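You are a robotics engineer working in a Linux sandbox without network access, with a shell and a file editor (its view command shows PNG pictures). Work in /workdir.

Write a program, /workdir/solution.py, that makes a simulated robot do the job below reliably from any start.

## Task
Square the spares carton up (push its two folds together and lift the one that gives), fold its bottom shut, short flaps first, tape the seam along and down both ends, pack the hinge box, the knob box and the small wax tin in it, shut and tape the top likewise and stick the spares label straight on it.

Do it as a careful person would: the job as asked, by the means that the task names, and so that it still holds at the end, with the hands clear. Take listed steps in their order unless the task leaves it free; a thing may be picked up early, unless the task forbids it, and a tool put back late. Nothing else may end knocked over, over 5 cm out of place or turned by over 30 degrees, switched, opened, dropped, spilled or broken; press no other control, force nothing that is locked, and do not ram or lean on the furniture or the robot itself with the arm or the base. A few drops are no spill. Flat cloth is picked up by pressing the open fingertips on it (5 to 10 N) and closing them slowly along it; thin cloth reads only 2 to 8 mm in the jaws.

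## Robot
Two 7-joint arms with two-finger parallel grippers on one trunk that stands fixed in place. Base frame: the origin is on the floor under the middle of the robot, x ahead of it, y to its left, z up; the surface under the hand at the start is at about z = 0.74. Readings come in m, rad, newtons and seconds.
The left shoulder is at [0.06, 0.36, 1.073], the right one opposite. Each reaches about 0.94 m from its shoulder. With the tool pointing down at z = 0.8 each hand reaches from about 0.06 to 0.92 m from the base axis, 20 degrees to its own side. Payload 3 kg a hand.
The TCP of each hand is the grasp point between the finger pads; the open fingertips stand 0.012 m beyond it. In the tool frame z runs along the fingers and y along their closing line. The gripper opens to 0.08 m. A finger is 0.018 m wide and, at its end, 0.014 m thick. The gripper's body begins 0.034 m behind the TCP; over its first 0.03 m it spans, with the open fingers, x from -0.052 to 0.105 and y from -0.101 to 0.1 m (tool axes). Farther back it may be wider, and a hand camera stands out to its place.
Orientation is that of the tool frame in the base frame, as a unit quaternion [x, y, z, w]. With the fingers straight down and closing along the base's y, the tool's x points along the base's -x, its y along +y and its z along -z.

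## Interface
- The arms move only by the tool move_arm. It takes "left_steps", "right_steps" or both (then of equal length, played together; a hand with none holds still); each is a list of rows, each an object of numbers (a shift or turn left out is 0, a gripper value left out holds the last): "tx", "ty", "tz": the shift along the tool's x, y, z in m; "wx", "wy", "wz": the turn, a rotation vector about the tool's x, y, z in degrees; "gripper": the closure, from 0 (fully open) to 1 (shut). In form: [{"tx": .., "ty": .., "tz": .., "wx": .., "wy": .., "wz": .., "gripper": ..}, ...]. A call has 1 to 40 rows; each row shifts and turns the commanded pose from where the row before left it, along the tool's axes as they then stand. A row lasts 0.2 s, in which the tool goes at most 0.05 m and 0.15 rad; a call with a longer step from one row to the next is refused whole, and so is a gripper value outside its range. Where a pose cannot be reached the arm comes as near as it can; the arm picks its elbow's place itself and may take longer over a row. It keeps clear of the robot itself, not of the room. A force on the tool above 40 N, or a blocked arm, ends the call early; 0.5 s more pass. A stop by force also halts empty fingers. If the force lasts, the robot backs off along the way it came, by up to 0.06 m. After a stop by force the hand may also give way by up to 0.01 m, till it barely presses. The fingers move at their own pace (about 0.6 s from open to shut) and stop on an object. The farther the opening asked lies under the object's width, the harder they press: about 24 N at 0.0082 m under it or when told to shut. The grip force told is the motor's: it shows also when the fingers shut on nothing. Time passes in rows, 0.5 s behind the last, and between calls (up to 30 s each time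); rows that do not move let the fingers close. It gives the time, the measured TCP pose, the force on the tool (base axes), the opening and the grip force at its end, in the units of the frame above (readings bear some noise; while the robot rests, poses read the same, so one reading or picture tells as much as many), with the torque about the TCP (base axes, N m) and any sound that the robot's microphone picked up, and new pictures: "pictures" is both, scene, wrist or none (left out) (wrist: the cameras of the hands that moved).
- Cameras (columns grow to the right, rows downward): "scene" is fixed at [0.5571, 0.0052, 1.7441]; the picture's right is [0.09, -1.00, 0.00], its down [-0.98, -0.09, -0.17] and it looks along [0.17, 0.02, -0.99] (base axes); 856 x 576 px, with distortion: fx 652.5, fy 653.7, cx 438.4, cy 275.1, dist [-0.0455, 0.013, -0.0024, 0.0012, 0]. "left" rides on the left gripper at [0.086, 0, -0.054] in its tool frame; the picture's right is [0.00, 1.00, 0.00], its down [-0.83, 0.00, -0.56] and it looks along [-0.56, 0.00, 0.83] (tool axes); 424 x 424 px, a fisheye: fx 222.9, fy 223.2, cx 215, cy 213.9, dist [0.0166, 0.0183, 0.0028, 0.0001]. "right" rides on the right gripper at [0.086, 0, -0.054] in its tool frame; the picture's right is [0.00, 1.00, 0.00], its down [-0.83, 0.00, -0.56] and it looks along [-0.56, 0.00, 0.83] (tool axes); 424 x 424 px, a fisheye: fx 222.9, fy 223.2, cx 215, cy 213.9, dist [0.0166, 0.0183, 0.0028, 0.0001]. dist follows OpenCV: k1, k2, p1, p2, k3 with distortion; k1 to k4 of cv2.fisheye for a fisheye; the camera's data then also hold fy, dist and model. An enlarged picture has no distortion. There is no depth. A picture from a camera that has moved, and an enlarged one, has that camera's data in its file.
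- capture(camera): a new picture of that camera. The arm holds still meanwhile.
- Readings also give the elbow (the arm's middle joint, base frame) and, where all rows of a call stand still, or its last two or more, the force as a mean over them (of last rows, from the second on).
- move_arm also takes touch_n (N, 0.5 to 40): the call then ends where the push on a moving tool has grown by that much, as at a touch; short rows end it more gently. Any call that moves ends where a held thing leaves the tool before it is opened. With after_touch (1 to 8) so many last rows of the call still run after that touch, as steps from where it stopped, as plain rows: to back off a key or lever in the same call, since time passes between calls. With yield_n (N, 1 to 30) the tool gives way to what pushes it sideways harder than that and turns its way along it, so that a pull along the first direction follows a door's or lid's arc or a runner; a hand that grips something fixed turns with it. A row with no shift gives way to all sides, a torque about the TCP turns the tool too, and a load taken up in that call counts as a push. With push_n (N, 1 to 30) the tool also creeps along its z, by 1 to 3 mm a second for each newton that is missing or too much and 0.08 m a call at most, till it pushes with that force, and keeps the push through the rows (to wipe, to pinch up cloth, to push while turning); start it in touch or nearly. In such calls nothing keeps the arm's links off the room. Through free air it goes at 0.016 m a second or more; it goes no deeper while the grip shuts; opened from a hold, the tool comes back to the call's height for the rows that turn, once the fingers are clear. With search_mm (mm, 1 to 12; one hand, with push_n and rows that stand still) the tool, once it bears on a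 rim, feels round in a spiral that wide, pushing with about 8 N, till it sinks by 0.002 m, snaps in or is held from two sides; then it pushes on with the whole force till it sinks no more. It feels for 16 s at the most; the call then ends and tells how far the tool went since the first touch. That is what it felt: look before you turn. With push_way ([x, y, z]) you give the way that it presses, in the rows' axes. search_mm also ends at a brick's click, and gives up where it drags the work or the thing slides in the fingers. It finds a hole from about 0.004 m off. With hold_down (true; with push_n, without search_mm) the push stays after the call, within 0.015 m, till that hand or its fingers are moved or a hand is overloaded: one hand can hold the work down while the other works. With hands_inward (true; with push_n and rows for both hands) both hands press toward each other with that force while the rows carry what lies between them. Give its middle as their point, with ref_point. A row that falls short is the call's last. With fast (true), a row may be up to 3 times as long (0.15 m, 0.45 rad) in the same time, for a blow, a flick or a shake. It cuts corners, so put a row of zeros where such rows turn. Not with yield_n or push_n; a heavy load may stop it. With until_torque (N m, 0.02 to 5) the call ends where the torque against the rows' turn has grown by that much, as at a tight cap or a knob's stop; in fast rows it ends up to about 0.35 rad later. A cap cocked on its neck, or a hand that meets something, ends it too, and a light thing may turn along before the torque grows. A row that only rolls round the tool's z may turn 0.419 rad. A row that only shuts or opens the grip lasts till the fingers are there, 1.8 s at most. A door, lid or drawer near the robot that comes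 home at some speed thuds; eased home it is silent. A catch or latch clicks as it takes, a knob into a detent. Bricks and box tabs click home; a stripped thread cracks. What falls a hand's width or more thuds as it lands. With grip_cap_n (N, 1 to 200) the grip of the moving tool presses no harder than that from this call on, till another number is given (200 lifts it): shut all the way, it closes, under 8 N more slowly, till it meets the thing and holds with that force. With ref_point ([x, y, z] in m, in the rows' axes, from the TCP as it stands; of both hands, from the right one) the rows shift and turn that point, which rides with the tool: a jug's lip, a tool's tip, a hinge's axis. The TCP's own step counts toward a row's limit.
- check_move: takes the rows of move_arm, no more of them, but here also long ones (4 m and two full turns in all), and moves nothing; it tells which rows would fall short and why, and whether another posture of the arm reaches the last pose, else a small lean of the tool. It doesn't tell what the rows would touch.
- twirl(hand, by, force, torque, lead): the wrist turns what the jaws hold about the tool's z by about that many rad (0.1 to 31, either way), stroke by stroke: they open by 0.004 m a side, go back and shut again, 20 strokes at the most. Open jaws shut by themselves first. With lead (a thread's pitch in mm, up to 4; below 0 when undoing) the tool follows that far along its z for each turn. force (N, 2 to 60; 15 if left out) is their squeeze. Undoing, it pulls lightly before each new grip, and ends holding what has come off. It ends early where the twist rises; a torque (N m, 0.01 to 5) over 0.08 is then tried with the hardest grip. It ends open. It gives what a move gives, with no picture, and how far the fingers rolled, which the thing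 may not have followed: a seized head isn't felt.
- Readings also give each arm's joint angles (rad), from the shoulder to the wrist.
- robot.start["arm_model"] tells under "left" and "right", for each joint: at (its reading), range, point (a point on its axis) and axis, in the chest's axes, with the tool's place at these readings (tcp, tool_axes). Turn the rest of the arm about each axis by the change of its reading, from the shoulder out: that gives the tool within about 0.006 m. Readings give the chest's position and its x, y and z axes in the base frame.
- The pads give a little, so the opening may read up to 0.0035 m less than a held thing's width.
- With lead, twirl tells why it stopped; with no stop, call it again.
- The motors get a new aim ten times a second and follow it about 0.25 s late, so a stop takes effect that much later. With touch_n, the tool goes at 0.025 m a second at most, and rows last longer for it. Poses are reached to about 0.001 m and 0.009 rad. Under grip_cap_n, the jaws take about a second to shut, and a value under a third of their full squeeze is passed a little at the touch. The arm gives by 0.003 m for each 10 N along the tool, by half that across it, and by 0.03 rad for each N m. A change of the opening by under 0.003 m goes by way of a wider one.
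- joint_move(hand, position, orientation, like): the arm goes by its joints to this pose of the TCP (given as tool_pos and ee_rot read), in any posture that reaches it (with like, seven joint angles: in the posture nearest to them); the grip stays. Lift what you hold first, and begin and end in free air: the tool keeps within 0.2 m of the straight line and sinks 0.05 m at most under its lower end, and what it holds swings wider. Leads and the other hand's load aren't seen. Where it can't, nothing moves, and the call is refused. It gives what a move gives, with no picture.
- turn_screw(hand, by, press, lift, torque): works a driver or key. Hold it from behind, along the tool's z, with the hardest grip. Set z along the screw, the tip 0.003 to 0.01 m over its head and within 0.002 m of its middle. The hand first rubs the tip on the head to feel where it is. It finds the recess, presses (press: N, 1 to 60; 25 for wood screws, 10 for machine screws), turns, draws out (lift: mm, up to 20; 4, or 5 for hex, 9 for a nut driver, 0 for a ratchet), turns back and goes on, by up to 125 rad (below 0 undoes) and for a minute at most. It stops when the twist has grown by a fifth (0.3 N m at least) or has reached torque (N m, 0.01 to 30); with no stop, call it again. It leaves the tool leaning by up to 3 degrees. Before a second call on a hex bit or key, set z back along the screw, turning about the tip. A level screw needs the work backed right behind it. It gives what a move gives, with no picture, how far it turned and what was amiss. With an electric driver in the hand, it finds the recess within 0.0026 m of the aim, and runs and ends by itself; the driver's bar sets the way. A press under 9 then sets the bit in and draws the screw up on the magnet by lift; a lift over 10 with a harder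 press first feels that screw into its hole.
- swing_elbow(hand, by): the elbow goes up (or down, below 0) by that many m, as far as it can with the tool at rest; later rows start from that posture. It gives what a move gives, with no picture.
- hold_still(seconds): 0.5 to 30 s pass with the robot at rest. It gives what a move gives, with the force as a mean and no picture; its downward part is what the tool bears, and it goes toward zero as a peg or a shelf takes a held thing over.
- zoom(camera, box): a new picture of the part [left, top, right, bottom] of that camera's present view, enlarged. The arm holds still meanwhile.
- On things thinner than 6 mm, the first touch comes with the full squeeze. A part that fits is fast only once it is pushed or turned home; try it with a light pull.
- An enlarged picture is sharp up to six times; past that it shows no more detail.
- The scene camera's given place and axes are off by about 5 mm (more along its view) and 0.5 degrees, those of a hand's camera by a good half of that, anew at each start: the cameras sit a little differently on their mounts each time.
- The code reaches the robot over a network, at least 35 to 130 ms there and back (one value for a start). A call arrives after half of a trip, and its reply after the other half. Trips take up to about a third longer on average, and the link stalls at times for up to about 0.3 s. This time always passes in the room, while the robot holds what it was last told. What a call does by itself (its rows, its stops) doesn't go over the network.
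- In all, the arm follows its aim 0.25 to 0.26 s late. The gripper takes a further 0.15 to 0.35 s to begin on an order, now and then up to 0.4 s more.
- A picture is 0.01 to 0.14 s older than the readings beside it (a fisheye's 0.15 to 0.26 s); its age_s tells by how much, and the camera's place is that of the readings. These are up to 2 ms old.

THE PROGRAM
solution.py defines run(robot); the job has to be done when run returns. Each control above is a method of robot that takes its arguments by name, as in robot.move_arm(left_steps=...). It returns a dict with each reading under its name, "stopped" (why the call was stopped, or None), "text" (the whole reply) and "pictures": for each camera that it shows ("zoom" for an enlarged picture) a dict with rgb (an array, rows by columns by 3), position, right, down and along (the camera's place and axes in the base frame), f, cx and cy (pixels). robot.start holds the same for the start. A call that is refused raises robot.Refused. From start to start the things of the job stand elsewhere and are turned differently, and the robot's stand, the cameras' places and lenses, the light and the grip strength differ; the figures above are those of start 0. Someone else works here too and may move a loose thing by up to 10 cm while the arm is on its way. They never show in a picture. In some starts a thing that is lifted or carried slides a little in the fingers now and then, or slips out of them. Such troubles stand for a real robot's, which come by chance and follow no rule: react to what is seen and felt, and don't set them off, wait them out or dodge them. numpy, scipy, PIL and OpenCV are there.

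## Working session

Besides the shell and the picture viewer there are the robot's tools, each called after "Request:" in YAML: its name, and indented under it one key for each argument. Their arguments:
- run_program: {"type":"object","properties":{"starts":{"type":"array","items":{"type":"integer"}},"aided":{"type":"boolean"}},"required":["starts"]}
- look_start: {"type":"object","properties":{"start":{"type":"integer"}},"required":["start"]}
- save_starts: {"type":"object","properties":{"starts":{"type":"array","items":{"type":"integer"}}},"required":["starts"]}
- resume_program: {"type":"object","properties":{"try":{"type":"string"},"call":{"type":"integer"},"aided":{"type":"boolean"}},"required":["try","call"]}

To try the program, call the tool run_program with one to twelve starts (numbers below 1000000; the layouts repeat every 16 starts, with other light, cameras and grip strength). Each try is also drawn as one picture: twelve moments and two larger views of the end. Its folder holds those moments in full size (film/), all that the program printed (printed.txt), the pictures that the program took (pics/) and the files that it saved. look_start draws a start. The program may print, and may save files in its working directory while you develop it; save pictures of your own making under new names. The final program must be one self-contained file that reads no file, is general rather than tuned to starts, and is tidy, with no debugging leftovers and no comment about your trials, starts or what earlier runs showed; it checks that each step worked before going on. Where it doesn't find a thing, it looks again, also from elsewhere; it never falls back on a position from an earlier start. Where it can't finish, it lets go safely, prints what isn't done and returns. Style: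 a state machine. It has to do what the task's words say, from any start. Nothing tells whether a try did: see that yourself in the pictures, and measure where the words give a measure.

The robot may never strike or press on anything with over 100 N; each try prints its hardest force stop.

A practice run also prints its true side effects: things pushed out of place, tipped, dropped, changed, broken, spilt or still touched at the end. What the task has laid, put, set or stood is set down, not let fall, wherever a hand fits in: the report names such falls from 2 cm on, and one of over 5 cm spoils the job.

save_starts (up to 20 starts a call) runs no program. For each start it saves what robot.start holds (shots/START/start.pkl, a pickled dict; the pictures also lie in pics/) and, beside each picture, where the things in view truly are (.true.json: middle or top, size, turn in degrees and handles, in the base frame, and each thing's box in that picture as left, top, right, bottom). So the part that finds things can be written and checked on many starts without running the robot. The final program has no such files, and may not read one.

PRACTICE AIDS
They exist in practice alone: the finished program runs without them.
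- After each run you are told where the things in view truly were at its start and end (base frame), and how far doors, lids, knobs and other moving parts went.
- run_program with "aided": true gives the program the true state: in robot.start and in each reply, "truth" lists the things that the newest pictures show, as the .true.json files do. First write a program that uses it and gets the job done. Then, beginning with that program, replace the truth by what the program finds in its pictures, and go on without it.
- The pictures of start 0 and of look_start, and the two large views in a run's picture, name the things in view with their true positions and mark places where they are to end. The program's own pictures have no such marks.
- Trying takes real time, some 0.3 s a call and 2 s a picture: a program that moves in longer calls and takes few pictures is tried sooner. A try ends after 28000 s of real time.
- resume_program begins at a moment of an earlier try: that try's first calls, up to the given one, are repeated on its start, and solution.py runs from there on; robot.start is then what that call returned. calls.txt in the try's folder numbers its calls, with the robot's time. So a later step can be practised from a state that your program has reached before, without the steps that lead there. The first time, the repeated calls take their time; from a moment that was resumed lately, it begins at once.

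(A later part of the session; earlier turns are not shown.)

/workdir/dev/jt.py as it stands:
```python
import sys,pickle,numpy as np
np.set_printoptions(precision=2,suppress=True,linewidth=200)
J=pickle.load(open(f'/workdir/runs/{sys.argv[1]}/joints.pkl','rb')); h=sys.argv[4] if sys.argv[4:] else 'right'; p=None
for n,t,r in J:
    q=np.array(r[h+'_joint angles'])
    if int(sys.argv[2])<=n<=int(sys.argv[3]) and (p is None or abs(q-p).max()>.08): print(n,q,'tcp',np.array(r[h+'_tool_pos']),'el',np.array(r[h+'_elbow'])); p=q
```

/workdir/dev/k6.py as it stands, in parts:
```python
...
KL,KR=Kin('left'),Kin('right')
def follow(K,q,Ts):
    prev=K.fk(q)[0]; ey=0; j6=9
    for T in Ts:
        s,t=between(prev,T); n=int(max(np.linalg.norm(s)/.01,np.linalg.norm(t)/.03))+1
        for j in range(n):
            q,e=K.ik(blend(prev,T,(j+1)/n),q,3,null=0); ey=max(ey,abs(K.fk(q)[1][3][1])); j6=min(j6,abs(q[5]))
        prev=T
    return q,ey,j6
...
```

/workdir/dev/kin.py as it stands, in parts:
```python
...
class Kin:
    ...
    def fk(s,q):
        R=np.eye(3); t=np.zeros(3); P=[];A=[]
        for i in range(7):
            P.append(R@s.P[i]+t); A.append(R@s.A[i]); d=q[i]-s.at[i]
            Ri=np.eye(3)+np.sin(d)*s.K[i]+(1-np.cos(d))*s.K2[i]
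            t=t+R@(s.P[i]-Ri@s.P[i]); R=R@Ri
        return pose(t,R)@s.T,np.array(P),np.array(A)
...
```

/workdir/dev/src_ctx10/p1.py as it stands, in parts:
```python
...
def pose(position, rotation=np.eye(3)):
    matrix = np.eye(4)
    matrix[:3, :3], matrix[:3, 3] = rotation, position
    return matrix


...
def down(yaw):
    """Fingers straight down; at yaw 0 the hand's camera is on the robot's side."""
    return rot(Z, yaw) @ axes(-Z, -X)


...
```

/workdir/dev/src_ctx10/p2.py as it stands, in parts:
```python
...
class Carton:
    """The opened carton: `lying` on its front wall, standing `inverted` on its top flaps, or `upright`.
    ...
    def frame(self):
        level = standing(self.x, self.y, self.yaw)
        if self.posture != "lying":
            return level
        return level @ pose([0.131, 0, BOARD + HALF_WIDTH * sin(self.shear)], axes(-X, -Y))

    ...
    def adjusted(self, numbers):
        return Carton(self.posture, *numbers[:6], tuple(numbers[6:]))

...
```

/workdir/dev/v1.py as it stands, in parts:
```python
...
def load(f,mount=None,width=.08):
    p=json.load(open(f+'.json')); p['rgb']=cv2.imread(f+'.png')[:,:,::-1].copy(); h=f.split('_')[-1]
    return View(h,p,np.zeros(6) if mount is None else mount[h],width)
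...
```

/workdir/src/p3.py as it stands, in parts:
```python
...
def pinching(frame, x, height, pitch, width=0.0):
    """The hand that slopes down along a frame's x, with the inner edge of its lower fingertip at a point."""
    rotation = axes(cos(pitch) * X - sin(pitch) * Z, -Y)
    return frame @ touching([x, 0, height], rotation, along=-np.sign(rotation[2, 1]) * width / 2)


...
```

```bash
cd /workdir; for r in 228 263 264 258; do echo $r; grep -h "  P " runs/049_start$r/log.txt | sed 's/nominal//; s/  */ /g' | cut -c1-150; done; python3 dev/lg.py 049_start256 50 90 | cut -c1-170
```

```text
228
 P true y 3.6 droop -0.2 [142.043 0.214 -46.969] f[ 0.9 0.4 -0.2] M[-0.01, 0.16, 0.04] w22.1 carton yaw 1.0 sounds 
 P grip 40.8
 P plan y-20 d9
 P true y -21.6 droop 0.0 [123.054 -24.641 -30.585] f[ 4.9 -0.9 -0.5] M[-0.03, -0.88, -0.05] w22.1 carton yaw 1.0 sounds 
 P plan y-16 d9
 P true y -17.4 droop -0.3 [123.662 -20.723 -31.26 ] f[ 5. -0.2 -1.2] M[-0.04, -0.94, -0.06] w21.8 carton yaw 1.0 sounds 
 P plan y-13 d9
 P true y -16.0 droop -0.2 [123.244 -18.34 -29.169] f[ 5.9 0.2 -0.5] M[-0.11, -0.94, -0.1] w21.8 carton yaw 1.0 sounds rip
 P true y -14.6 droop 0.0 [123.402 -18.072 -20.064] f[ 5.8 0.9 -1.2] M[-0.03, -0.95, -0.09] w21.8 carton yaw 1.0 sounds 
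 P true y -15.6 droop 0.0 [122.946 -18.577 -9.371] f[5.8 0.2 0.2] M[-0.03, -0.82, -0.08] w21.8 carton yaw 1.0 sounds 
 P true y -14.1 droop 0.2 [120.417 -17.351 2.516] f[ 3.6 -1.6 2.8] M[0.0, -0.5, -0.07] w21.8 carton yaw 1.0 sounds rip
 P true y -12.1 droop 0.2 [114.673 -15.951 10.953] f[-0.4 0.1 0.3] M[0.01, 0.17, 0.02] w22.0 carton yaw 1.0 sounds 
263
 P true y 0.9 droop 0.0 [139.837 0.085 -47.364] f[-0.6 0.5 0.6] M[0.05, 0.15, 0.04] w22.2 carton yaw -1.0 sounds 
 P grip 34.8
 P plan y0 d0
 P true y -1.1 droop -0.3 [127.457 -1.521 -29.647] f[0.7 0. 0.3] M[0.03, -0.09, -0.01] w22.2 carton yaw -1.0 sounds 
 P plan y0 d2
 P true y -1.0 droop -0.7 [126.943 -2.1 -29.874] f[ 2.5 -0.2 0.9] M[-0.07, -0.33, 0.01] w22.2 carton yaw -1.0 sounds 
 P plan y0 d4
 P true y -0.8 droop -0.2 [126.933 -1.681 -29.786] f[ 3.9 -0.6 0.1] M[-0.03, -0.48, -0.04] w22.2 carton yaw -1.0 sounds 
 P plan y0 d6
 P true y -0.8 droop -0.2 [126.905 -1.771 -30.983] f[ 3.3 -0.8 0.1] M[-0.1, -0.49, -0.04] w22.2 carton yaw -1.0 sounds rip
 P true y -0.2 droop -0.3 [127.259 -1.657 -20.781] f[ 2.9 -1.2 -0.2] M[-0.08, -0.47, -0.04] w22.2 carton yaw -1.0 sounds 
 P true y -0.8 droop -0.2 [126.67 -1.979 -9.981] f[ 4.3 -0.4 0.2] M[-0.07, -0.52, -0.07] w22.2 carton yaw -1.0 sounds rip
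 P true y 0.2 droop -0.2 [122.811 -0.182 -0.878] f[1.5 0.1 0.7] M[0.01, -0.01, 0.02] w22.2 carton yaw -1.0 sounds 
 P true y 0.2 droop -0.2 [121.245 -0.483 9.236] f[-0.8 0.2 -0.2] M[-0.02, 0.11, -0.02] w22.2 carton yaw -1.0 sounds 
264
 P true y -2.6 droop 0.2 [140.485 0.365 -45.947] f[ 0.5 0.2 -0.3] M[0.0, 0.09, 0.02] w22.0 carton yaw -1.0 sounds 
 P grip 32.8
 P plan y0 d0
 P true y 1.1 droop 0.2 [124.165 3.701 -29.857] f[1.5 1.1 0.3] M[0.01, -0.11, -0.03] w22.0 carton yaw -1.0 sounds 
 P plan y0 d2
 P true y -0.9 droop 0.2 [124.843 1.8 -28.176] f[-0.6 0. 0.6] M[0.0, 0.11, 0.01] w22.0 carton yaw -1.0 sounds 
 P plan y0 d4
 P true y -0.8 droop -0.2 [124.214 2.025 -29.885] f[ 1.9 0.6 -1.2] M[-0.03, -0.34, -0.05] w22.0 carton yaw -1.0 sounds 
 P plan y0 d6
 P true y -1.8 droop -0.2 [123.051 1.084 -30.082] f[ 5.4 -1.1 -0.1] M[-0.09, -0.74, -0.06] w22.1 carton yaw -1.0 sounds rip
 P true y -0.8 droop -0.2 [122.936 1.782 -19.782] f[ 4.8 -0.4 0. ] M[-0.06, -0.72, -0.1] w22.1 carton yaw -1.0 sounds rip
 P true y -0.8 droop -0.2 [122.929 2.307 -10.382] f[ 4.4 -1.2 0.1] M[-0.06, -0.72, -0.09] w22.1 carton yaw -1.0 sounds 
 P true y -0.4 droop 0.0 [119.833 2.139 -0.277] f[ 2.7 -0.4 2.4] M[0.03, -0.31, -0.06] w22.1 carton yaw -1.0 sounds 
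 P true y 0.5 droop 0.0 [117.212 2.973 9.548] f[ 0.2 -0.7 -0.3] M[-0.01, 0.13, 0.0] w22.0 carton yaw -1.0 sounds 
258
 P true y 21.0 droop 4.4 [139.242 -0.091 -47.655] f[-0.7 0.3 0.8] M[-0.04, 0.11, 0.0] w21.7 carton yaw 1.0 sounds 
 P grip 31.2
 P plan y20 d9
 P true y 16.8 droop 3.4 [124.412 -1.58 -30.085] f[ 4.8 -0.2 -0.9] M[-0.12, -0.74, -0.12] w22.3 carton yaw 1.0 sounds 
 P plan y16 d9
 P true y 11.8 droop 3.4 [124.748 -7.14 -30.771] f[ 5.5 0. -0.7] M[-0.03, -0.75, -0.13] w22.0 carton yaw 1.0 sounds rip
 P true y 11.3 droop 3.2 [124.341 -6.927 -20.678] f[ 4.6 -0.5 0.2] M[-0.12, -0.59, -0.11] w21.9 carton yaw 1.0 sounds rip
 P true y 11.8 droop 3.4 [124.509 -6.469 -9.776] f[ 4.6 0.8 -1.5] M[-0.07, -0.68, -0.1] w21.9 carton yaw 1.0 sounds 
 P true y 13.3 droop 3.6 [121.736 -5.426 0.114] f[3.7 0.2 2.5] M[-0.01, -0.34, -0.04] w21.9 carton yaw 1.0 sounds 
 P true y 14.8 droop 4.2 [117.337 -5.412 10.239] f[0.8 0.6 0.6] M[0.01, 0.13, -0.02] w21.6 carton yaw 1.0 sounds 
50 t108 set_down:891<logged:1643 L[.695 .52 .86] f[.1 .5 .6] w70.7
STATE clear_space after call 50 t108
STATE place_flat after call 50 t108
51 t111 views<look_at_flat:1005<place_flat:1022 L[.663 .182 1.013] f[-.3 -.3 0.] w70.7 R[.661 -.057 1.014] f[.5 -.2 .8] w70.9
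fit card [.695 .063 -15.441 .74] score .78 from [.696 .064 -16.469]
53 t115 place_flat:1025<logged:1643 L[.729 .192 .793] f[.9 -.3 -.1] w39.4 R[.66 -.068 .792] f[.2 -.6 -.2] w40.0
54 t117 place_flat:1026<logged:1643 L[.732 .194 .762] f[-3.3 -.7 8.7] w39.0 R[.659 -.066 .765] f[.5 1.3 2.9] w39.9
55 t120 place_flat:1027<logged:1643 L[.647 .228 .762] f[3. -.6 6.1] w40.5 R[.645 -.043 .765] f[.8 -1. 6.2] w39.9
56 t121 place_flat:1028<logged:1643 L[.645 .228 .789] f[-.8 -.6 -.7] w39.8 R[.644 -.043 .797] f[.1 .4 -.4] w40.1
57 t124 views<look_at_flat:1005<place_flat:1022 L[.61 .211 1.014] f[-.2 .4 .2] w39.8 R[.612 -.027 1.012] f[.5 -.3 .7] w40.1
fit card [.649 .091 -.613 .74] score .75 from [.645 .092 0.]
STATE square_up after call 58 t125
59 t129 square_up:1040<logged:1643 L[.651 .304 .79] f[1. -.4 .2] w39.8 R[.646 -.122 .795] f[.5 -1.1 -.8] w40.1
60 t131 square_up:1041<logged:1643 L[.651 .302 .756] f[.3 .3 -.5] w39.8 R[.648 -.122 .761] f[-.1 .3 .3] w40.1
61 t132 square_up:1042<logged:1643 L[.653 .301 .753] f[.2 -.6 1.4] w39.8 R[.647 -.117 .76] f[.1 .6 -.5] w40.1
62 t134 square_up:1043<logged:1643 L[.651 .29 .753] f[-.2 22.8 .7] w39.8 R[.649 -.108 .76] f[-.2 -19.8 2.2] w39.7
63 t137 square_up:1047<logged:1643 L[.651 .289 .784] f[0. 22. 2.1] w39.8 R[.648 -.108 .758] f[-.7 -21.5 -1.4] w39.7
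64 t141 square_up:1048<logged:1643 L[.65 .16 .951] f[.1 7.7 2.9] w39.8 R[.649 -.017 .893] f[-.1 -7.8 -3.3] w40.1
65 t144 square_up:1052<logged:1643 L[.65 .223 .876] f[.7 2.4 -.5] w39.8 R[.647 -.086 .87] f[.5 -1.8 1.4] w40.0
66 t146 square_up:1054<logged:1643 L[.651 .232 .77] f[.6 4.3 .5] w39.8 R[.647 -.117 .87] f[-.1 -2.5 2.9] w39.7
67 t149 square_up:1055<logged:1643 R[.648 -.176 .859] f[0. .9 -.5] w39.7
68 t151 square_up:1056<logged:1643 L[.651 .262 .772] f[0. .1 -.7] w39.8
69 t154 square_up:1057<logged:1643 L[.6 .352 1.021] f[-.6 -.5 -.5] w39.8 R[.6 -.209 1.05] f[.6 .6 .1] w39.7
70 t158 views<inspect:803<sees_tube:1068 L[.562 .211 1.174] f[.1 -.8 .4] w39.8 R[.559 -.089 1.175] f[-.4 -1. 0.] w39.7
72 t160 lift_elbow:241<inspect:806<sees_tube:1068 JM [.4 -.2 0. 2.1 .4 .8 -.9] -> [.4 -.2 .1 2.1 .4 .8 -.8]
fit shaded card [.649 .061 -1.451 56.288 -2.508 .045 1.554 -.184] score .92 from [.649 .061 -.613]
fit shaded card [.649 .061 -1.452 56.289 -2.508 .052 1.549 -.189] score .92 from [.649 .061 -1.451]
STATE stand_up after call 72 t160 lying
73 t163 stand_by:997<stand_up:1087<logged:1643 L[.549 .423 1.099] f[0. .2 0.] w39.8
74 t166 stand_up:1088<logged:1643 R[.487 .02 .881] f[.2 -.1 .2] w55.9
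75 t168 stand_up:1089<logged:1643 R[.543 .018 .881] f[-.4 -1.2 -.2] w55.9
76 t169 grip<stand_up:1090<logged:1643 R[.543 .018 .881] f[1.1 .4 .9] w12.7 g20
77 t171 grip<stand_up:1091<logged:1643 R[.543 .018 .881] f[-1.3 0. .1] w56.7
78 t172 stand_up:1092<logged:1643 R[.487 .02 .881] f[.3 -.4 -.2] w56.7
SETBACK stand_up: Setback('the fingers missed the flap')
79 t176 let_go:731 R[.487 .02 1.071] f[.6 0. .3] w56.7
80 t176 let_go:731 L[.549 .422 1.099] f[.4 -.3 0.] w39.8
STATE take_stock after call 80 t176 lying
81 t180 views<table_views<find:779 L[.611 .259 1.129] f[.6 .3 -.3] w39.8 R[.61 -.263 1.128] f[.8 .5 .2] w56.7
fit red [.639 -.334 93.206 .74] score .83 from [.638 -.334 92.927]
83 t184 views<inspect:803<take_stock:1507 L[.56 .212 1.176] f[-.8 -.1 .1] w39.8 R[.561 -.087 1.175] f[-.2 .3 .4] w56.7
fit shaded card [.643 .069 -.072 53.104 -2.505 -.19 1.742 -.331] score .77 from [.649 .061 -1.451]
fit shaded card [.643 .069 -.068 53.102 -2.505 -.205 1.74 -.319] score .77 from [.643 .069 -.072]
STATE stand_up after call 84 t185 lying
85 t188 stand_by:997<stand_up:1087<logged:1643 L[.55 .422 1.098] f[-.7 .7 -.2] w39.8
86 t189 lift_elbow:241<stand_by:1001<stand_up:1087 JM [-.1 -.2 0. 2.2 -.1 1.1 -1.] -> [-.1 -.2 -0. 2.2 -0. 1.1 -1.]
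87 t192 stand_up:1088<logged:1643 R[.48 .021 .876] f[.9 -.9 .1] w56.7
88 t193 stand_up:1089<logged:1643 R[.539 .019 .877] f[-.1 -1. .4] w56.7
89 t195 grip<stand_up:1090<logged:1643 R[.54 .019 .876] f[-.5 -.5 .2] w13.0 g20
90 t196 grip<stand_up:1091<logged:1643 R[.539 .019 .877] f[.7 0. -.4] w55.5
```

```bash
cd /workdir; cat src/p2.py
```

```text
# ---------------------------------------------------------------------------------------------- sight

# Each colour has a measure of the logarithms of red, green and blue, about 1 on it and 0 around it, that tells
# it apart in any light, and weights for the plain values, which put its edges in the right place.
COLOURS = {
    "card": (lambda r, g, b: (r - b + 0.3) / 0.75, (1, 0, -1)),
    "shaded card": (lambda r, g, b: (r - b + 0.35) / 0.6 + np.clip(5 - b, 0, 1) / 2, (1, 0, -1)),
    "green": (lambda r, g, b: (g - 0.7 * r - 0.3 * b - 0.3 * np.maximum(r - b, 0)) / 0.35, (-1.5, 1, -0.3)),
    "blue": (lambda r, g, b: (1.5 * b - r / 2 - g - 0.1) / 0.7, (-1, -0.7, 1)),
    "yellow": (lambda r, g, b: np.minimum((g - r / 2 - b / 2) / 0.35, (r - b + 0.2) / 0.8), (0.5, 0.5, -1)),
    "red": (lambda r, g, b: (r / 2 + b / 2 - g) / 0.4, (0.7, -1, 0.3)),
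    "white": (lambda r, g, b: (r - np.log(70)) / 0.9 - 2 * np.maximum(np.abs(r - b) - 0.3, 0), (1, 0, 0)),
}


class View:
    """One picture of a hand's camera. `mount` corrects the camera's stated place (a shift and a turn)."""

    def __init__(self, hand, picture, mount, width):
        self.hand, self.mount, self.picture = hand, mount, picture
        self.position = np.array(picture["position"])
        self.axes = np.column_stack([unit(picture[axis]) for axis in ("right", "down", "along")])
        self.centre = np.array([picture["cx"], picture["cy"]]) - 0.5
        self.rgb = np.asarray(picture["rgb"], np.float32)
        self.gap = picture["f"] * np.arctan(width / 0.22) - 10
        self.maps = {}

    def colour(self, name):
        if name not in self.maps:
            measure, weights = COLOURS[name]
            likeness = np.clip(measure(*np.log(np.moveaxis(self.rgb, 2, 0) + 6)), -0.2, 1.3)
            self.maps[name] = np.dstack([likeness, self.rgb @ weights]).astype(np.float32)
        return self.maps[name]

    def pixels(self, points, mount=None):
        mount = self.mount if mount is None else mount
        rays = (points - self.position) @ self.axes
        x, y, z = np.moveaxis(rays + mount[:3] + np.cross(mount[3:], rays), -1, 0)
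        radius = np.hypot(x, y) + 1e-12
        angle = np.arctan2(radius, z)
        scale = angle * np.polyval([*self.picture["dist"][::-1], 1], angle ** 2) / radius
        return self.centre + np.stack([self.picture["f"] * scale * x, self.picture["fy"] * scale * y], -1)

    def shows(self, pixels):
        """Which pixels lie in the picture and clear of the camera's own hand."""
        right, low = np.moveaxis(pixels - self.centre, -1, 0)
        framed = (np.abs(right) < 203) & (low > -208) & (np.hypot(right, low) < 235)
        return framed & ((low < 48) | ((low < 115) & (np.abs(right) < self.gap)))

    def read(self, colour, pixels):
        """A colour's likeness and its plain weighted value at a grid of pixels."""
        grid = pixels.astype(np.float32)
        values = cv2.remap(self.colour(colour), grid, None, cv2.INTER_LINEAR, borderMode=cv2.BORDER_REPLICATE)
        return np.moveaxis(values, 2, 0)

    def warmth(self, points):
        """How much redder than blue a grid of points looks."""
        rgb = cv2.remap(self.rgb, self.pixels(points).astype(np.float32), None, cv2.INTER_LINEAR) + 6
        return np.log(rgb[..., 0] / rgb[..., 2])

    def outline(self, solids):
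        """Spots along the outline of some convex solids: two corners each and the share of the way between."""
        corners = np.concatenate(solids)
        rays = (corners - self.position) @ axes(corners.mean(0) - self.position, self.axes[:, 0])
        flat = (self.picture["f"] * rays[:, :2] / np.maximum(rays[:, 2:], 0.02)).astype(np.float32)
        ends = np.cumsum([0] + [len(solid) for solid in solids])
        hulls = [low + cv2.convexHull(flat[low:high], returnPoints=False).ravel() for low, high in zip(ends, ends[1:])]
        first = np.concatenate(hulls)
        second = np.concatenate([np.roll(hull, -1) for hull in hulls])
        sides = flat[second] - flat[first]
        lengths = np.linalg.norm(sides, axis=1) + 1e-6
        outward = np.column_stack([sides[:, 1], -sides[:, 0]]) / lengths[:, None]
        along = np.interp(np.arange(1, lengths.sum(), 3), np.cumsum([0, *lengths]), range(len(first) + 1))
        side, share = along.astype(int), along % 1
        beside = flat[first[side]] + share[:, None] * sides[side] + 2.5 * outward[side]
        beyond = beside @ outward.T - np.sum(flat[first] * outward, 1)
        free = np.maximum.reduceat(beyond, np.cumsum([0] + [len(hull) for hull in hulls[:-1]]), 1).min(1) > 0
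        return first[side[free]], second[side[free]], share[free, None]

    def match(self, colour, solids, reach):
        """Looks for the colour's edge within `reach` pixels of each spot of the solids' outline."""
        first, second, share = self.outline(solids)
        corners = np.concatenate(solids)
        spots = corners[first] + share * (corners[second] - corners[first])
        pixels = self.pixels(spots)
        ahead = self.pixels(spots + 0.01 * (corners[second] - corners[first])) - pixels
        normals = np.column_stack([ahead[:, 1], -ahead[:, 0]]) / (np.linalg.norm(ahead, axis=1)[:, None] + 1e-9)
        offsets = np.arange(-reach - 1, reach + 2)
        lines = self.read(colour, pixels[:, None] + np.arange(-reach - 4, reach + 5)[:, None] * normals[:, None])
        means = (lines[..., :-2] + lines[..., 1:-1] + lines[..., 2:]) / 3
        inside, (drop, steps) = means[0, :, :-4], means[..., :-4] - means[..., 4:]
        merit = (inside > 0.4) * np.clip(drop, 0, 0.5) * np.sqrt(np.maximum(steps, 0))
        peaks = (steps[:, 1:-1] >= steps[:, :-2]) & (steps[:, 1:-1] > steps[:, 2:])
        merit = merit[:, 1:-1] * peaks * np.exp(-0.5 * (offsets[1:-1] / reach) ** 2)
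        row, top = np.arange(len(merit)), 1 + np.argmax(merit, 1)
        before, peak, after = (steps[row, top + k] for k in (-1, 0, 1))
        offset = offsets[top] + np.clip((after - before) / (2 * np.maximum(2 * peak - before - after, 1e-3)), -1, 1)
        edges = pixels + offset[:, None] * normals
        shown = self.shows(pixels)
        found = shown & self.shows(edges) & (merit.max(1) > 0) & (drop[row, top] > 0.15) & (peak > 12)
        return Match(first[found], second[found], share[found], edges[found], normals[found], shown.sum(), len(shown))


@dataclass
class Match:
    """Edges found in a picture for spots on an outline, and how many spots were in sight, of how many."""
    first: np.ndarray
    second: np.ndarray
    share: np.ndarray
    edges: np.ndarray
    normals: np.ndarray
    shown: int
    spots: int

    def misses(self, view, corners, mount):
        spots = corners[self.first] + self.share * (corners[self.second] - corners[self.first])
        return np.sum((view.pixels(spots, mount) - self.edges) * self.normals, 1)


def fit(views, colour, model, guess, spread, reaches=(10, 6, 4, 3), aligning=False):
    """Adjusts the numbers of a model (numbers -> convex solids) till its outline lies on the colour's edges.

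    `spread` says how far each number may be from the guess. When aligning, six more numbers for each hand
    follow the model's own: its camera's mount. Returns the numbers and the share of the outline that fits.
    """
    guess, spread = np.array(guess, float), np.array(spread, float)
    own = len(guess) - 12 * aligning

    def misses(numbers):
        corners = np.concatenate(model(numbers[:own]))
        mounts = dict(zip(SIDE, numbers[own:].reshape(-1, 6)))
        return np.concatenate([match.misses(view, corners, mounts.get(view.hand))
                               for view, match in zip(views, matches)])

    numbers = guess.copy()
    for reach in reaches:
        matches = [view.match(colour, model(numbers[:own]), reach) for view in views]
        miss = misses(numbers)
        slopes = np.column_stack([(misses(numbers + nudge) - miss) * 100 for nudge in np.diag(spread / 100)])
        change = np.zeros(len(guess))
        for scale in reach * np.array([1, 0.5, 0.3, 0.2]):
            weights = 0.3 / (1 + ((miss + slopes @ change) / scale) ** 2) ** 2
            change = -np.linalg.solve(slopes.T * weights @ slopes + np.eye(len(guess)),
                                      slopes.T * weights @ miss + (numbers - guess) / spread)
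        numbers += change * spread
    shown = max(sum(match.shown for match in matches), 0.8 * min(match.spots for match in matches), 1)
    return numbers, np.sum(np.abs(misses(numbers)) < 1.5) / shown


def best(fits):
    return max(fits, key=lambda result: result[1])


def block(xs, ys, zs):
    return np.array(list(product(xs, ys, zs)), float)


def drum(x, y, radius, zs):
    return np.array([[x + radius * cos(angle), y + radius * sin(angle), z] for angle in range(0, 360, 15) for z in zs])


@dataclass(frozen=True, eq=False)
class Thing:
    """Something that lies level, known by the solids in it that have one colour (`in_shade`: if its sides are dark)."""
    name: str
    colour: str
    solids: tuple
    yaws: range
    size: tuple = ()
    in_shade: tuple = ()

    def model(self, place, shaded=False):
        frame = standing(*place)
        return [carry(frame, solid) for solid in (self.in_shade if shaded else self.solids)]

    def gap(self, place, points):
        """How far points lie from the thing's footprint, seen from above."""
        local = (np.asarray(points)[..., :2] - place[:2]) @ rot(Z, place[2])[:2, :2]
        return np.linalg.norm(np.maximum(np.abs(local) - np.array(self.size[:2]) / 2, 0), axis=-1)

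    def rim(self, place, length=0.0, width=0.0):
        """Points round the footprint, made longer and wider by so much."""
        spots = block((-0.5, 0, 0.5), (-0.5, 0, 0.5), [0]) * np.add(self.size, (length, width, 0))
        return carry(standing(*place), spots)

    def fit(self, views, place):
        """The place near this one that best fits the views, and how well it fits."""
        return best(fit(views, self.colour, partial(self.model, shaded=shaded), place, [0.02, 0.02, 10, 0.0001], (8, 5, 3, 3))
                    for shaded in {False, bool(self.in_shade)})

    def search(self, views):
        """The best place (x, y, yaw, z) anywhere on the table, and how well it fits."""
        return best(self.fit(views, place) for view in views for place in self.candidates(view))

    def candidates(self, view):
        """The places where a stencil of the thing best fits the view, spread out as a map of the table."""
        corners = np.concatenate(self.solids)
        radius = np.linalg.norm(corners[:, :2], axis=1).max()
        cell = max(0.003, radius / 35)
        xs, ys = np.meshgrid(np.arange(0.36, 1.15, cell), np.arange(-0.8, 0.8, cell))
        pixels = view.pixels(np.stack([xs, ys, np.full_like(xs, TABLE + corners[:, 2].max())], -1))
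        chart = np.where(view.shows(pixels), view.read(self.colour, pixels)[0], np.float32(0.3))
        half = int(radius / cell) + 4
        responses = []
        for yaw in self.yaws:
            stencil = np.zeros((2 * half + 1,) * 2, np.float32)
            for solid in self.solids:
                cells = np.rint((solid @ rot(Z, yaw).T)[:, :2] / cell + half).astype(np.int32)
                cv2.fillConvexPoly(stencil, cv2.convexHull(cells), 1)
            border = cv2.dilate(stencil, np.ones((5, 5))) - stencil
            responses.append(cv2.filter2D(chart, -1, stencil / stencil.sum() - border / border.sum()))
        response, turned = np.where(xs > 0.5, np.max(responses, 0), -1), np.argmax(responses, 0)
        for _ in range(2):
            top = np.unravel_index(np.argmax(response), response.shape)
            yield np.array([xs[top], ys[top], self.yaws[turned[top]], TABLE])
            response[np.hypot(xs - xs[top], ys - ys[top]) < radius] = -1


def printed_box(name, colour, length, width, height):
    """A small box, known by the coloured patch on its lid."""
    patch = block((-0.4 * length, 0.4 * length), (-0.35 * width, 0.35 * width), [height])
    return Thing(name, colour, (patch,), range(0, 180, 15), (length, width, height))


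HINGES = printed_box("hinge box", "green", 0.1, 0.048, 0.03)
KNOBS = printed_box("knob box", "blue", 0.085, 0.052, 0.036)
TIN = Thing("small wax tin", "yellow", (drum(0, 0, 0.028, (0.002, 0.034)),), range(1), (0.056, 0.056, 0.034),
            in_shade=(drum(0, 0, 0.028, [0.033]),))
ITEMS = (KNOBS, HINGES, TIN)
GUN = Thing("tape gun", "red", (block((-0.1535, -0.03), (-0.026, -0.006), (0.018, 0.04)),
                                drum(0.037, 0.009, 0.037, [0.052])), range(0, 360, 10))
FEEDER_HEIGHT = 0.075
LABEL = Thing("spares label", "white", (block((-0.038, 0.038), (-0.057, 0.057), [FEEDER_HEIGHT]),), range(-170, 0, 10))
FLAT = Thing("flat carton", "card", (block((-0.1285, 0.1285), (0.03, 0.191), (0.004, 0.009)),
                                     block((-0.1315, 0.1315), (-0.191, 0.03), (0.008, 0.0125))),
             range(-60, 61, 6), (0.262, 0.38, 0.0125))

# The opened carton: inside half sizes, board and flaps. Its frame has x along the seam and the front wall at -y.
HALF_LENGTH, HALF_WIDTH, BOARD, FLAP = 0.11, 0.08, 0.0035, 0.08


@dataclass(frozen=True)
class Carton:
    """The opened carton: `lying` on its front wall, standing `inverted` on its top flaps, or `upright`.

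    `shear` is the angle at its corners. The flaps that are uppermost (when lying, those toward the robot)
    are at 0 in line with their walls and at 90 when shut; `ends` are the short ones at -x and +x.
    """
    posture: str
    x: float
    y: float
    yaw: float
    shear: float = 90
    front: float = 0
    back: float = 0
    ends: tuple = (0, 0)

    @property
    def frame(self):
        level = standing(self.x, self.y, self.yaw)
        if self.posture != "lying":
            return level
        return level @ pose([0.131, 0, BOARD + HALF_WIDTH * sin(self.shear)], axes(-X, -Y))

    @property
    def long_hinge(self):
        return 0.103 if self.posture == "upright" else 0.182

    @property
    def short_hinge(self):
        return self.long_hinge - 0.0035

    @property
    def top(self):
        return self.long_hinge + BOARD / 2

    def is_under(self, point):
        return np.all(np.abs(carry(np.linalg.inv(self.frame), point)[:2]) < [HALF_LENGTH, HALF_WIDTH])

    def numbers(self):
        return [self.x, self.y, self.yaw, self.shear, self.front, self.back, *self.ends]

    def adjusted(self, numbers):
        return Carton(self.posture, *numbers[:6], tuple(numbers[6:]))

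    def solids(self):
        across = np.array([cos(self.shear), sin(self.shear), 0])
        plates = [(-HALF_WIDTH * across, X, HALF_LENGTH, self.long_hinge, self.front),
                  (HALF_WIDTH * across, -X, HALF_LENGTH, self.long_hinge, self.back),
                  (-HALF_LENGTH * X, -across, HALF_WIDTH, self.short_hinge, self.ends[0]),
                  (HALF_LENGTH * X, across, HALF_WIDTH, self.short_hinge, self.ends[1])]
        solids = []
        for middle, along, half, hinge, fold in plates:
            out = np.cross(along, Z)
            wall = block((-half - 0.002, half + 0.002), (0, BOARD), (self.long_hinge - hinge, hinge))
            flap = block((0.002 - half, half - 0.002), (-BOARD / 2, BOARD / 2), (0, FLAP)) @ rot(X, fold).T
            solids += [middle + solid @ [along, out, Z] for solid in (wall, flap + [0, BOARD / 2, hinge])]
        if self.posture == "upright":
            solids.append(block((-HALF_LENGTH, HALF_LENGTH), (-HALF_WIDTH, HALF_WIDTH), (0, 0.007)))
        frame = self.frame
        return [carry(frame, solid) for solid in solids]

    def fit(self, views):
        """The carton that best fits the views, starting from this one, and how well it fits.

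        The views tell little about an upright front flap, so one that has not been folded is taken as straight.
        """
        front, slack = (-2.5, 0.5) if abs(self.front) < 10 else (self.front, 12)
        numbers, score = fit(views, "shaded card", lambda numbers: self.adjusted(numbers).solids(),
                             replace(self, front=front).numbers(), [0.03, 0.03, 10, 8, slack, 12, 10, 10],
                             (18, 14, 10, 7, 5, 3, 3))
        return self.adjusted(numbers), score

    def taped(self, views):
        """The share of the seam that has tape across it, which is of a warmer colour than the board beside it."""
        spots = carry(self.frame, block(np.linspace(-0.1, 0.1, 41), (-0.055, -0.008, 0.008, 0.055), [self.top]))
        warmth = np.mean([view.warmth(spots.reshape(-1, 4, 3)) for view in views], 0)
        return np.mean(warmth[:, 1:3].min(1) > np.median(warmth[:, ::3]) + 0.25)
```

```bash
cd /workdir; n=$(grep "STATE press_label" runs/047_start266/log.txt | head -1 | awk '{print $5}'); python3 dev/lg.py 047_start266 $((n-2)) $((n+8)) | cut -c1-170; python3 dev/jt.py 047_start266 $((n-12)) $((n+8)); grep -h -B8 "missed the small" runs/047_start2{58,62,64}/log.txt | grep -v "JM" | cut -c1-150 | grep "fit\|grip"
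```

```text
335 t822 stick_label:1471<logged:1643 R[.576 -.092 .878] f[-.5 .3 .1] w24.0
336 t824 stick_label:1472<logged:1643 R[.546 -.094 .877] f[.4 .3 -.2] w24.0
337 t826 stick_label:1473<logged:1643 R[.524 -.094 .922] f[.6 .3 .6] w24.0
STATE press_label after call 337 t826 upright
338 t826 stand_by:997<press_label:1484<logged:1643 R[.525 -.096 .93] f[.2 .1 .1] w24.0 [right hand out of reach, approached as far as the arm can: row 1 (row 1: the arm w
SETBACK press_label: Setback('the right hand fell short of its aim')
339 t827 let_go:731 R[.525 -.095 .93] f[.2 -.1 -.7] w24.0 [right hand out of reach, approached as far as the arm can: row 1 (row 1: the arm would meet the oth]
340 t830 let_go:731 L[.673 -.037 1.07] f[-.1 -.5 -.6] w79.4
STATE take_stock after call 340 t830 upright
341 t837 views<table_views<find:779 L[.61 .261 1.128] f[.7 -.4 -1.1] w79.4 R[.609 -.259 1.127] f[-.1 -.2 -.1] w24.0
fit red [.615 -.499 80.864 .74] score .89 from [.617 -.493 79.927]
343 t841 views<inspect:803<take_stock:1507 L[.556 .098 1.12] f[-.4 .2 .7] w79.4 R[.555 -.203 1.12] f[.1 -.9 -.4] w24.0
345 t846 lift_elbow:241<inspect:806<take_stock:1507 JM [.4 .5 0. 2.3 .9 1.1 -1.4] -> [.2 -.3 -0. 2.3 .5 .8 -1.1]
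fit shaded card [.641 -.052 .462 92.007 86.549 84.467 79.956 82.607] score .88 from [.643 -.052 .399]
fit shaded card [.641 -.052 .467 92.005 86.573 84.501 79.965 82.59] score .88 from [.641 -.052 .462]
STATE press_label after call 345 t846 upright

325 [-0.06  0.5  -0.01  2.01  0.94  0.24 -2.83] tcp [ 0.72 -0.44  0.88] el [ 0.28 -0.37  1.31]
326 [ 0.    0.24 -0.13  2.14  0.71  0.37 -2.62] tcp [ 0.69 -0.45  0.99] el [ 0.21 -0.37  1.36]
328 [ 1.49  0.55 -0.94  2.33  0.43 -0.17 -1.27] tcp [ 0.62 -0.09  0.95] el [ 0.14 -0.16  1.32]
329 [ 1.34  0.66 -0.73  2.37  0.42 -0.35 -1.16] tcp [ 0.6  -0.09  0.87] el [ 0.17 -0.14  1.29]
336 [ 1.49  0.61 -0.78  2.51  0.49 -0.4  -1.16] tcp [ 0.55 -0.09  0.88] el [ 0.14 -0.14  1.3 ]
337 [ 1.78  0.52 -1.01  2.58  0.61 -0.3  -1.26] tcp [ 0.52 -0.09  0.92] el [ 0.09 -0.15  1.32]
341 [ 1.8   0.67 -1.85  2.07  0.72  1.14 -0.31] tcp [ 0.61 -0.26  1.13] el [ 0.09 -0.17  1.33]
343 [ 2.28  0.49 -2.18  2.29  0.93  1.05 -1.4 ] tcp [ 0.56 -0.2   1.12] el [ 0.04 -0.23  1.37]
345 [ 0.24 -0.27 -0.01  2.34  0.48  0.79 -1.11] tcp [ 0.56 -0.2   1.12] el [ 0.06 -0.36  1.4 ]
    fit yellow [ 0.823  0.421 59.286  0.74 ] score 0.56 from [ 0.82   0.419 59.046]
    fit yellow [ 0.824  0.421 60.032  0.74 ] score 1.00 from [ 0.82   0.419 59.046]
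  233 t573 grip:229<pick_up:866<pack:1386 L[0.824 0.418 0.77 ] f[ 0.1 -2.2 -0.2] w0.0 g24
  234 t575 grip:229<pick_up:867<pack:1386 L[0.824 0.418 0.77 ] f[ 0.6 -0.5 -1.1] w80.0
    fit yellow [ 0.648  0.465 20.34   0.74 ] score 0.55 from [ 0.645  0.464 20.97 ]
    fit yellow [ 0.649  0.463 22.424  0.74 ] score 0.95 from [ 0.645  0.464 20.97 ]
  259 t640 grip:229<pick_up:866<pack:1386 L[0.65  0.461 0.772] f[ 0.  -0.1 -0.3] w0.2 g25
  260 t641 grip:229<pick_up:867<pack:1386 L[0.65  0.461 0.772] f[1.1 0.1 0. ] w79.4
    fit yellow [ 0.582  0.279 -1.058  0.74 ] score 0.47 from [ 0.583  0.28  -1.017]
    fit yellow [ 0.582  0.277 -1.1    0.74 ] score 0.82 from [ 0.583  0.28  -1.017]
  324 t809 grip:229<pick_up:866<pack:1386 L[0.582 0.278 0.772] f[-0.3  0.6  0.6] w0.1 g25
  325 t810 grip:229<pick_up:867<pack:1386 L[0.582 0.278 0.772] f[-0.5 -0.3  0.3] w79.9
```

```bash
cd /workdir; grep -h "would meet" runs/047*/log.txt | sed 's/.*\[right hand/[/' | sort | uniq -c; for r in 258 262 263 264; do n=$(grep "STATE press_label" runs/047_start$r/log.txt | head -1 | awk '{print $5}'); python3 dev/jt.py 047_start$r $((n-10)) $((n+1)) | tail -4;  python3 dev/jt.py 047_start$r $((n-1)) $((n)) left; done; cat dev/k6.py | head -40
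```

```text
     20 [ out of reach, approached as far as the arm can: row 1 (row 1: the arm would meet the oth]
389 [ 0.75  0.41 -0.14  1.96 -1.23  0.52  0.28] tcp [0.63 0.01 0.95] el [ 0.22 -0.23  1.33]
390 [ 0.85  0.52 -0.2   1.98 -1.38  0.5   0.53] tcp [0.6  0.02 0.87] el [ 0.22 -0.2   1.31]
397 [ 0.9   0.45 -0.18  2.09 -1.41  0.54  0.61] tcp [0.55 0.02 0.88] el [ 0.2  -0.21  1.32]
398 [ 0.91  0.33 -0.16  2.15 -1.33  0.59  0.53] tcp [0.53 0.03 0.92] el [ 0.18 -0.23  1.35]
397 [ 0.23  0.81  0.28  1.42 -0.18  1.07 -2.79] tcp [0.69 0.05 0.86] el [0.33 0.28 1.23]
415 [ 1.52  0.62 -0.98  2.23  0.07 -0.09 -0.88] tcp [ 0.63 -0.03  0.95] el [ 0.14 -0.14  1.3 ]
416 [ 1.48  0.76 -0.87  2.29  0.11 -0.25 -0.8 ] tcp [ 0.6  -0.04  0.88] el [ 0.15 -0.11  1.27]
423 [ 1.66  0.73 -0.95  2.42  0.17 -0.27 -0.78] tcp [ 0.55 -0.04  0.88] el [ 0.11 -0.11  1.28]
424 [ 1.87  0.65 -1.13  2.5   0.19 -0.2  -0.82] tcp [ 0.53 -0.04  0.92] el [ 0.07 -0.13  1.3 ]
423 [ 0.16  0.84  0.43  1.43 -0.29  1.06 -2.48] tcp [0.68 0.02 0.86] el [0.33 0.28 1.23]
380 [ 1.58  0.66 -1.01  2.21  0.22 -0.04 -0.95] tcp [ 0.63 -0.02  0.95] el [ 0.13 -0.13  1.29]
381 [ 1.53  0.79 -0.87  2.26  0.26 -0.2  -0.86] tcp [ 0.6  -0.02  0.87] el [ 0.13 -0.1   1.26]
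388 [ 1.71  0.76 -0.95  2.39  0.31 -0.21 -0.83] tcp [ 0.55 -0.02  0.88] el [ 0.09 -0.1   1.27]
389 [ 1.91  0.69 -1.13  2.47  0.32 -0.14 -0.87] tcp [ 0.52 -0.02  0.92] el [ 0.05 -0.12  1.3 ]
388 [ 0.11  0.83  0.47  1.46 -0.32  1.05 -2.5 ] tcp [0.67 0.04 0.86] el [0.34 0.29 1.23]
464 [ 1.48  0.56 -1.14  2.28 -0.77 -0.15 -0.18] tcp [ 0.62 -0.09  0.95] el [ 0.15 -0.17  1.32]
465 [ 1.54  0.85 -1.15  2.35 -0.62 -0.37 -0.09] tcp [ 0.59 -0.09  0.87] el [ 0.14 -0.1   1.25]
472 [ 1.72  0.83 -1.23  2.5  -0.58 -0.39 -0.09] tcp [ 0.55 -0.09  0.88] el [ 0.1  -0.1   1.27]
473 [ 1.9   0.71 -1.39  2.57 -0.61 -0.29 -0.14] tcp [ 0.52 -0.09  0.92] el [ 0.07 -0.13  1.3 ]
472 [ 0.3   0.92  0.37  1.26 -0.24  1.12 -2.47] tcp [ 0.67 -0.03  0.86] el [0.34 0.24 1.2 ]
import sys; sys.path.insert(0,'/workdir/dev')
from kin import Kin
exec(''.join(open(f'/workdir/src/p{i}.py').read() for i in (1,2,3)))
np.set_printoptions(precision=2,suppress=True,linewidth=170)
KL,KR=Kin('left'),Kin('right')
def follow(K,q,Ts):
    prev=K.fk(q)[0]; ey=0; j6=9
    for T in Ts:
        s,t=between(prev,T); n=int(max(np.linalg.norm(s)/.01,np.linalg.norm(t)/.03))+1
        for j in range(n):
            q,e=K.ik(blend(prev,T,(j+1)/n),q,3,null=0); ey=max(ey,abs(K.fk(q)[1][3][1])); j6=min(j6,abs(q[5]))
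        prev=T
    return q,ey,j6
def upright(K,T,q):
    q=np.array(q)
    for i in range(12):
        q[0]+=q[2]*np.cos(q[1])*.7; q[2]*=.3; q,e=K.ik(T,q,10,null=0)
    return q
if __name__=='__main__':
  for cy,post in ((-.047,'upright'),(-.047,'inverted'),(.04,'upright'),(.09,'upright')):
    c=Carton(post,.64,cy,0)
    astride=lambda h:c.frame @ touching([-0.035, 0, c.top + h], rot(Y, -20) @ down(0), across=FINGER_HALF_WIDTH)
    beside=lambda h,l=42:c.frame @ touching([0, 0.06, c.top + h], rot(X, -l) @ down(-90), across=FINGER_HALF_WIDTH)
    q0=upright(KL,astride(0),[.54,.6,.11,1.86,-.62,.46,1.16]); print(cy,post,q0)
    up=shifted(astride(0),[-.01,0,.05]); tail=[shifted(beside(.05),[-.04,.03,0]),beside(.02),beside(0)]
    for nm,mid in (('now',[]),('vert',[pose(up[:3,3]+[0,.04,0],down(-45))]),('vert2',[pose(up[:3,3]+[0,.02,0],down(0)),pose(up[:3,3]+[0,.05,0],down(-90))]),('back',[pose(up[:3,3]+[0,.04,0],rot(Y,15)@down(-45))])):
        q,ey,j6=follow(KL,q0,[up,*mid,*tail]); print('  ',nm,q,'ey %.2f j6 %.2f'%(ey,j6))
    print('   up',upright(KL,beside(0),q))
```

```bash
cd /workdir/dev; cat > k9.py <<'E'
from k6 import *
import pickle,ast
for run in ('047_start258','047_start262','047_start263','047_start264','047_start266','045_start243','045_start249','045_start254'):
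    d='/workdir/runs/'+run; J={n:r for n,t,r in pickle.load(open(d+'/joints.pkl','rb'))}
    r=[r for r in map(ast.literal_eval,open(d+'/states.txt')) if r[1]=='stick_label']
    if not r: continue
    r=r[0]; D=dict((a[1],b) for a,b in r[2][1]); c=D['carton']; c=Carton(c[1],0,0,0).adjusted(c[2])
    q0=np.array(J[r[0]]['right_joint angles']); frame=c.frame@pose([-.007,-.04,c.top])
    print(run,q0,'carton y %.2f'%c.y)
    tail=[pinching(frame,x,h,45) for x,h in ((-.002,.1),(-.032,.02),(-.09,.016),(-.11,.06))]
    for nm,mid in (('now',[pinching(frame,-.002,.16,45)]),('p75',[pinching(frame,-.002,.16,75)]),('p65',[pinching(frame,-.002,.16,65)])):
        q,ey,j6=follow(KR,q0,mid+tail); el=KR.fk(q)[1][3]
        q2,_,_=follow(KR,q,[pose([0.55,max(c.y,-.05)-.33,1.1],down(50))])
        print('  ',nm,q,'el',el,'minj6 %.2f'%j6,'->',q2)
E
python3 k9.py
```

```text
047_start258 [ 0.22  0.24 -0.04  2.16 -0.5   0.27 -0.85] carton y 0.04
   now [ 0.91  0.32 -0.14  2.16 -1.34  0.6   0.55] el [ 0.18 -0.23  1.35] minj6 0.26 -> [ 0.6  -0.19 -0.43  2.19 -0.09  1.13 -0.65]
   p75 [ 0.93  0.33 -0.16  2.16 -1.34  0.6   0.55] el [ 0.18 -0.22  1.35] minj6 0.29 -> [ 0.63 -0.2  -0.45  2.19 -0.09  1.13 -0.65]
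   p65 [ 0.92  0.33 -0.15  2.16 -1.34  0.6   0.55] el [ 0.18 -0.23  1.35] minj6 0.28 -> [ 0.62 -0.2  -0.44  2.19 -0.09  1.13 -0.65]
047_start262 [-0.03  0.54  0.03  1.7   0.31  0.41 -2.09] carton y 0.01
   now [ 1.88  0.66 -1.13  2.52  0.17 -0.21 -0.78] el [ 0.06 -0.13  1.3 ] minj6 0.00 -> [ 2.28  0.3  -2.28  2.2   0.25  1.15 -0.99]
   p75 [ 1.86  0.8  -1.39  2.31 -1.4  -0.26  0.71] el [ 0.07 -0.11  1.28] minj6 0.01 -> [ 1.43 -0.6  -1.17  2.17 -0.57  1.28 -0.36]
   p65 [ 1.87  0.75 -1.36  2.39 -1.1  -0.22  0.39] el [ 0.07 -0.12  1.29] minj6 0.01 -> [ 1.47 -0.65 -1.19  2.17 -0.62  1.3  -0.32]
047_start263 [-0.02  0.34  0.07  2.    0.55  0.38 -2.5 ] carton y 0.02
   now [ 1.92  0.7  -1.11  2.48  0.37 -0.15 -0.88] el [ 0.05 -0.12  1.29] minj6 0.00 -> [ 2.19  0.34 -2.17  2.19  0.31  1.17 -1.01]
   p75 [ 1.78  0.56 -1.22  2.31 -1.41  0.    0.62] el [ 0.1  -0.16  1.33] minj6 0.00 -> [ 1.44 -0.57 -1.17  2.17 -0.55  1.26 -0.35]
   p65 [ 1.86  0.66 -1.3   2.36 -1.15 -0.1   0.43] el [ 0.08 -0.13  1.31] minj6 0.00 -> [ 1.48 -0.62 -1.19  2.17 -0.59  1.29 -0.32]
047_start264 [ 0.03  0.43 -0.06  1.9  -0.    0.3  -1.51] carton y -0.05
   now [ 1.91  0.78 -1.43  2.56 -0.79 -0.34  0.07] el [ 0.06 -0.12  1.29] minj6 0.01 -> [ 2.76  0.2  -2.82  2.21  0.07  1.13 -0.97]
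   p75 [ 0.92  0.15 -0.4   2.41 -1.9   0.33  0.76] el [ 0.16 -0.28  1.37] minj6 0.16 -> [ 0.87 -0.3  -0.85  2.2  -0.24  1.15 -0.72]
   p65 [ 0.95  0.15 -0.44  2.41 -1.9   0.32  0.77] el [ 0.16 -0.28  1.37] minj6 0.16 -> [ 0.91 -0.31 -0.88  2.2  -0.26  1.15 -0.71]
047_start266 [ 0.    0.24 -0.13  2.14  0.71  0.37 -2.62] carton y -0.05
   now [ 1.78  0.54 -1.    2.6   0.57 -0.32 -1.2 ] el [ 0.09 -0.15  1.32] minj6 0.00 -> [ 1.97  0.39 -2.12  2.2   0.36  1.18 -1.2 ]
   p75 [ 1.26  0.19 -0.76  2.4  -1.91  0.26  0.81] el [ 0.15 -0.26  1.37] minj6 0.02 -> [ 1.2  -0.48 -1.1   2.19 -0.45  1.22 -0.56]
   p65 [ 1.27  0.19 -0.77  2.4  -1.91  0.26  0.81] el [ 0.15 -0.26  1.37] minj6 0.02 -> [ 1.2  -0.48 -1.11  2.19 -0.45  1.22 -0.56]
045_start243 [-0.07  0.27  0.02  2.15  0.11  0.2  -1.73] carton y -0.05
   now [ 1.9   0.8  -1.43  2.53 -0.9  -0.33  0.19] el [ 0.06 -0.11  1.29] minj6 0.00 -> [ 2.76  0.2  -2.81  2.21  0.07  1.13 -0.96]
   p75 [ 0.88  0.16 -0.35  2.4  -1.88  0.34  0.75] el [ 0.16 -0.28  1.37] minj6 0.18 -> [ 0.81 -0.28 -0.79  2.21 -0.22  1.14 -0.74]
   p65 [ 0.9   0.16 -0.38  2.4  -1.88  0.33  0.75] el [ 0.16 -0.28  1.37] minj6 0.18 -> [ 0.84 -0.29 -0.81  2.21 -0.23  1.15 -0.73]
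045_start249 [-0.05  0.28  0.12  2.13 -0.3   0.22 -1.23] carton y -0.00
   now [ 0.84  0.2  -0.22  2.34 -1.74  0.39  0.67] el [ 0.17 -0.27  1.37] minj6 0.14 -> [ 0.69 -0.23 -0.6   2.21 -0.14  1.13 -0.7 ]
   p75 [ 0.71  0.2  -0.09  2.34 -1.75  0.41  0.66] el [ 0.17 -0.27  1.37] minj6 0.23 -> [ 0.56 -0.22 -0.47  2.21 -0.11  1.13 -0.73]
   p65 [ 0.72  0.2  -0.1   2.34 -1.75  0.41  0.66] el [ 0.17 -0.27  1.37] minj6 0.22 -> [ 0.57 -0.22 -0.48  2.21 -0.11  1.13 -0.73]
045_start254 [ 0.35  0.6  -0.13  1.55 -0.48  0.67 -0.43] carton y 0.04
   now [ 0.94  0.25 -0.27  2.28 -1.64  0.4   0.62] el [ 0.17 -0.25  1.36] minj6 0.29 -> [ 0.74 -0.22 -0.57  2.2  -0.13  1.13 -0.64]
   p75 [ 0.91  0.25 -0.24  2.28 -1.64  0.4   0.62] el [ 0.17 -0.25  1.36] minj6 0.30 -> [ 0.71 -0.21 -0.54  2.2  -0.12  1.13 -0.65]
   p65 [ 0.91  0.25 -0.24  2.28 -1.64  0.4   0.62] el [ 0.17 -0.25  1.36] minj6 0.30 -> [ 0.7  -0.21 -0.54  2.2  -0.12  1.13 -0.65]
```

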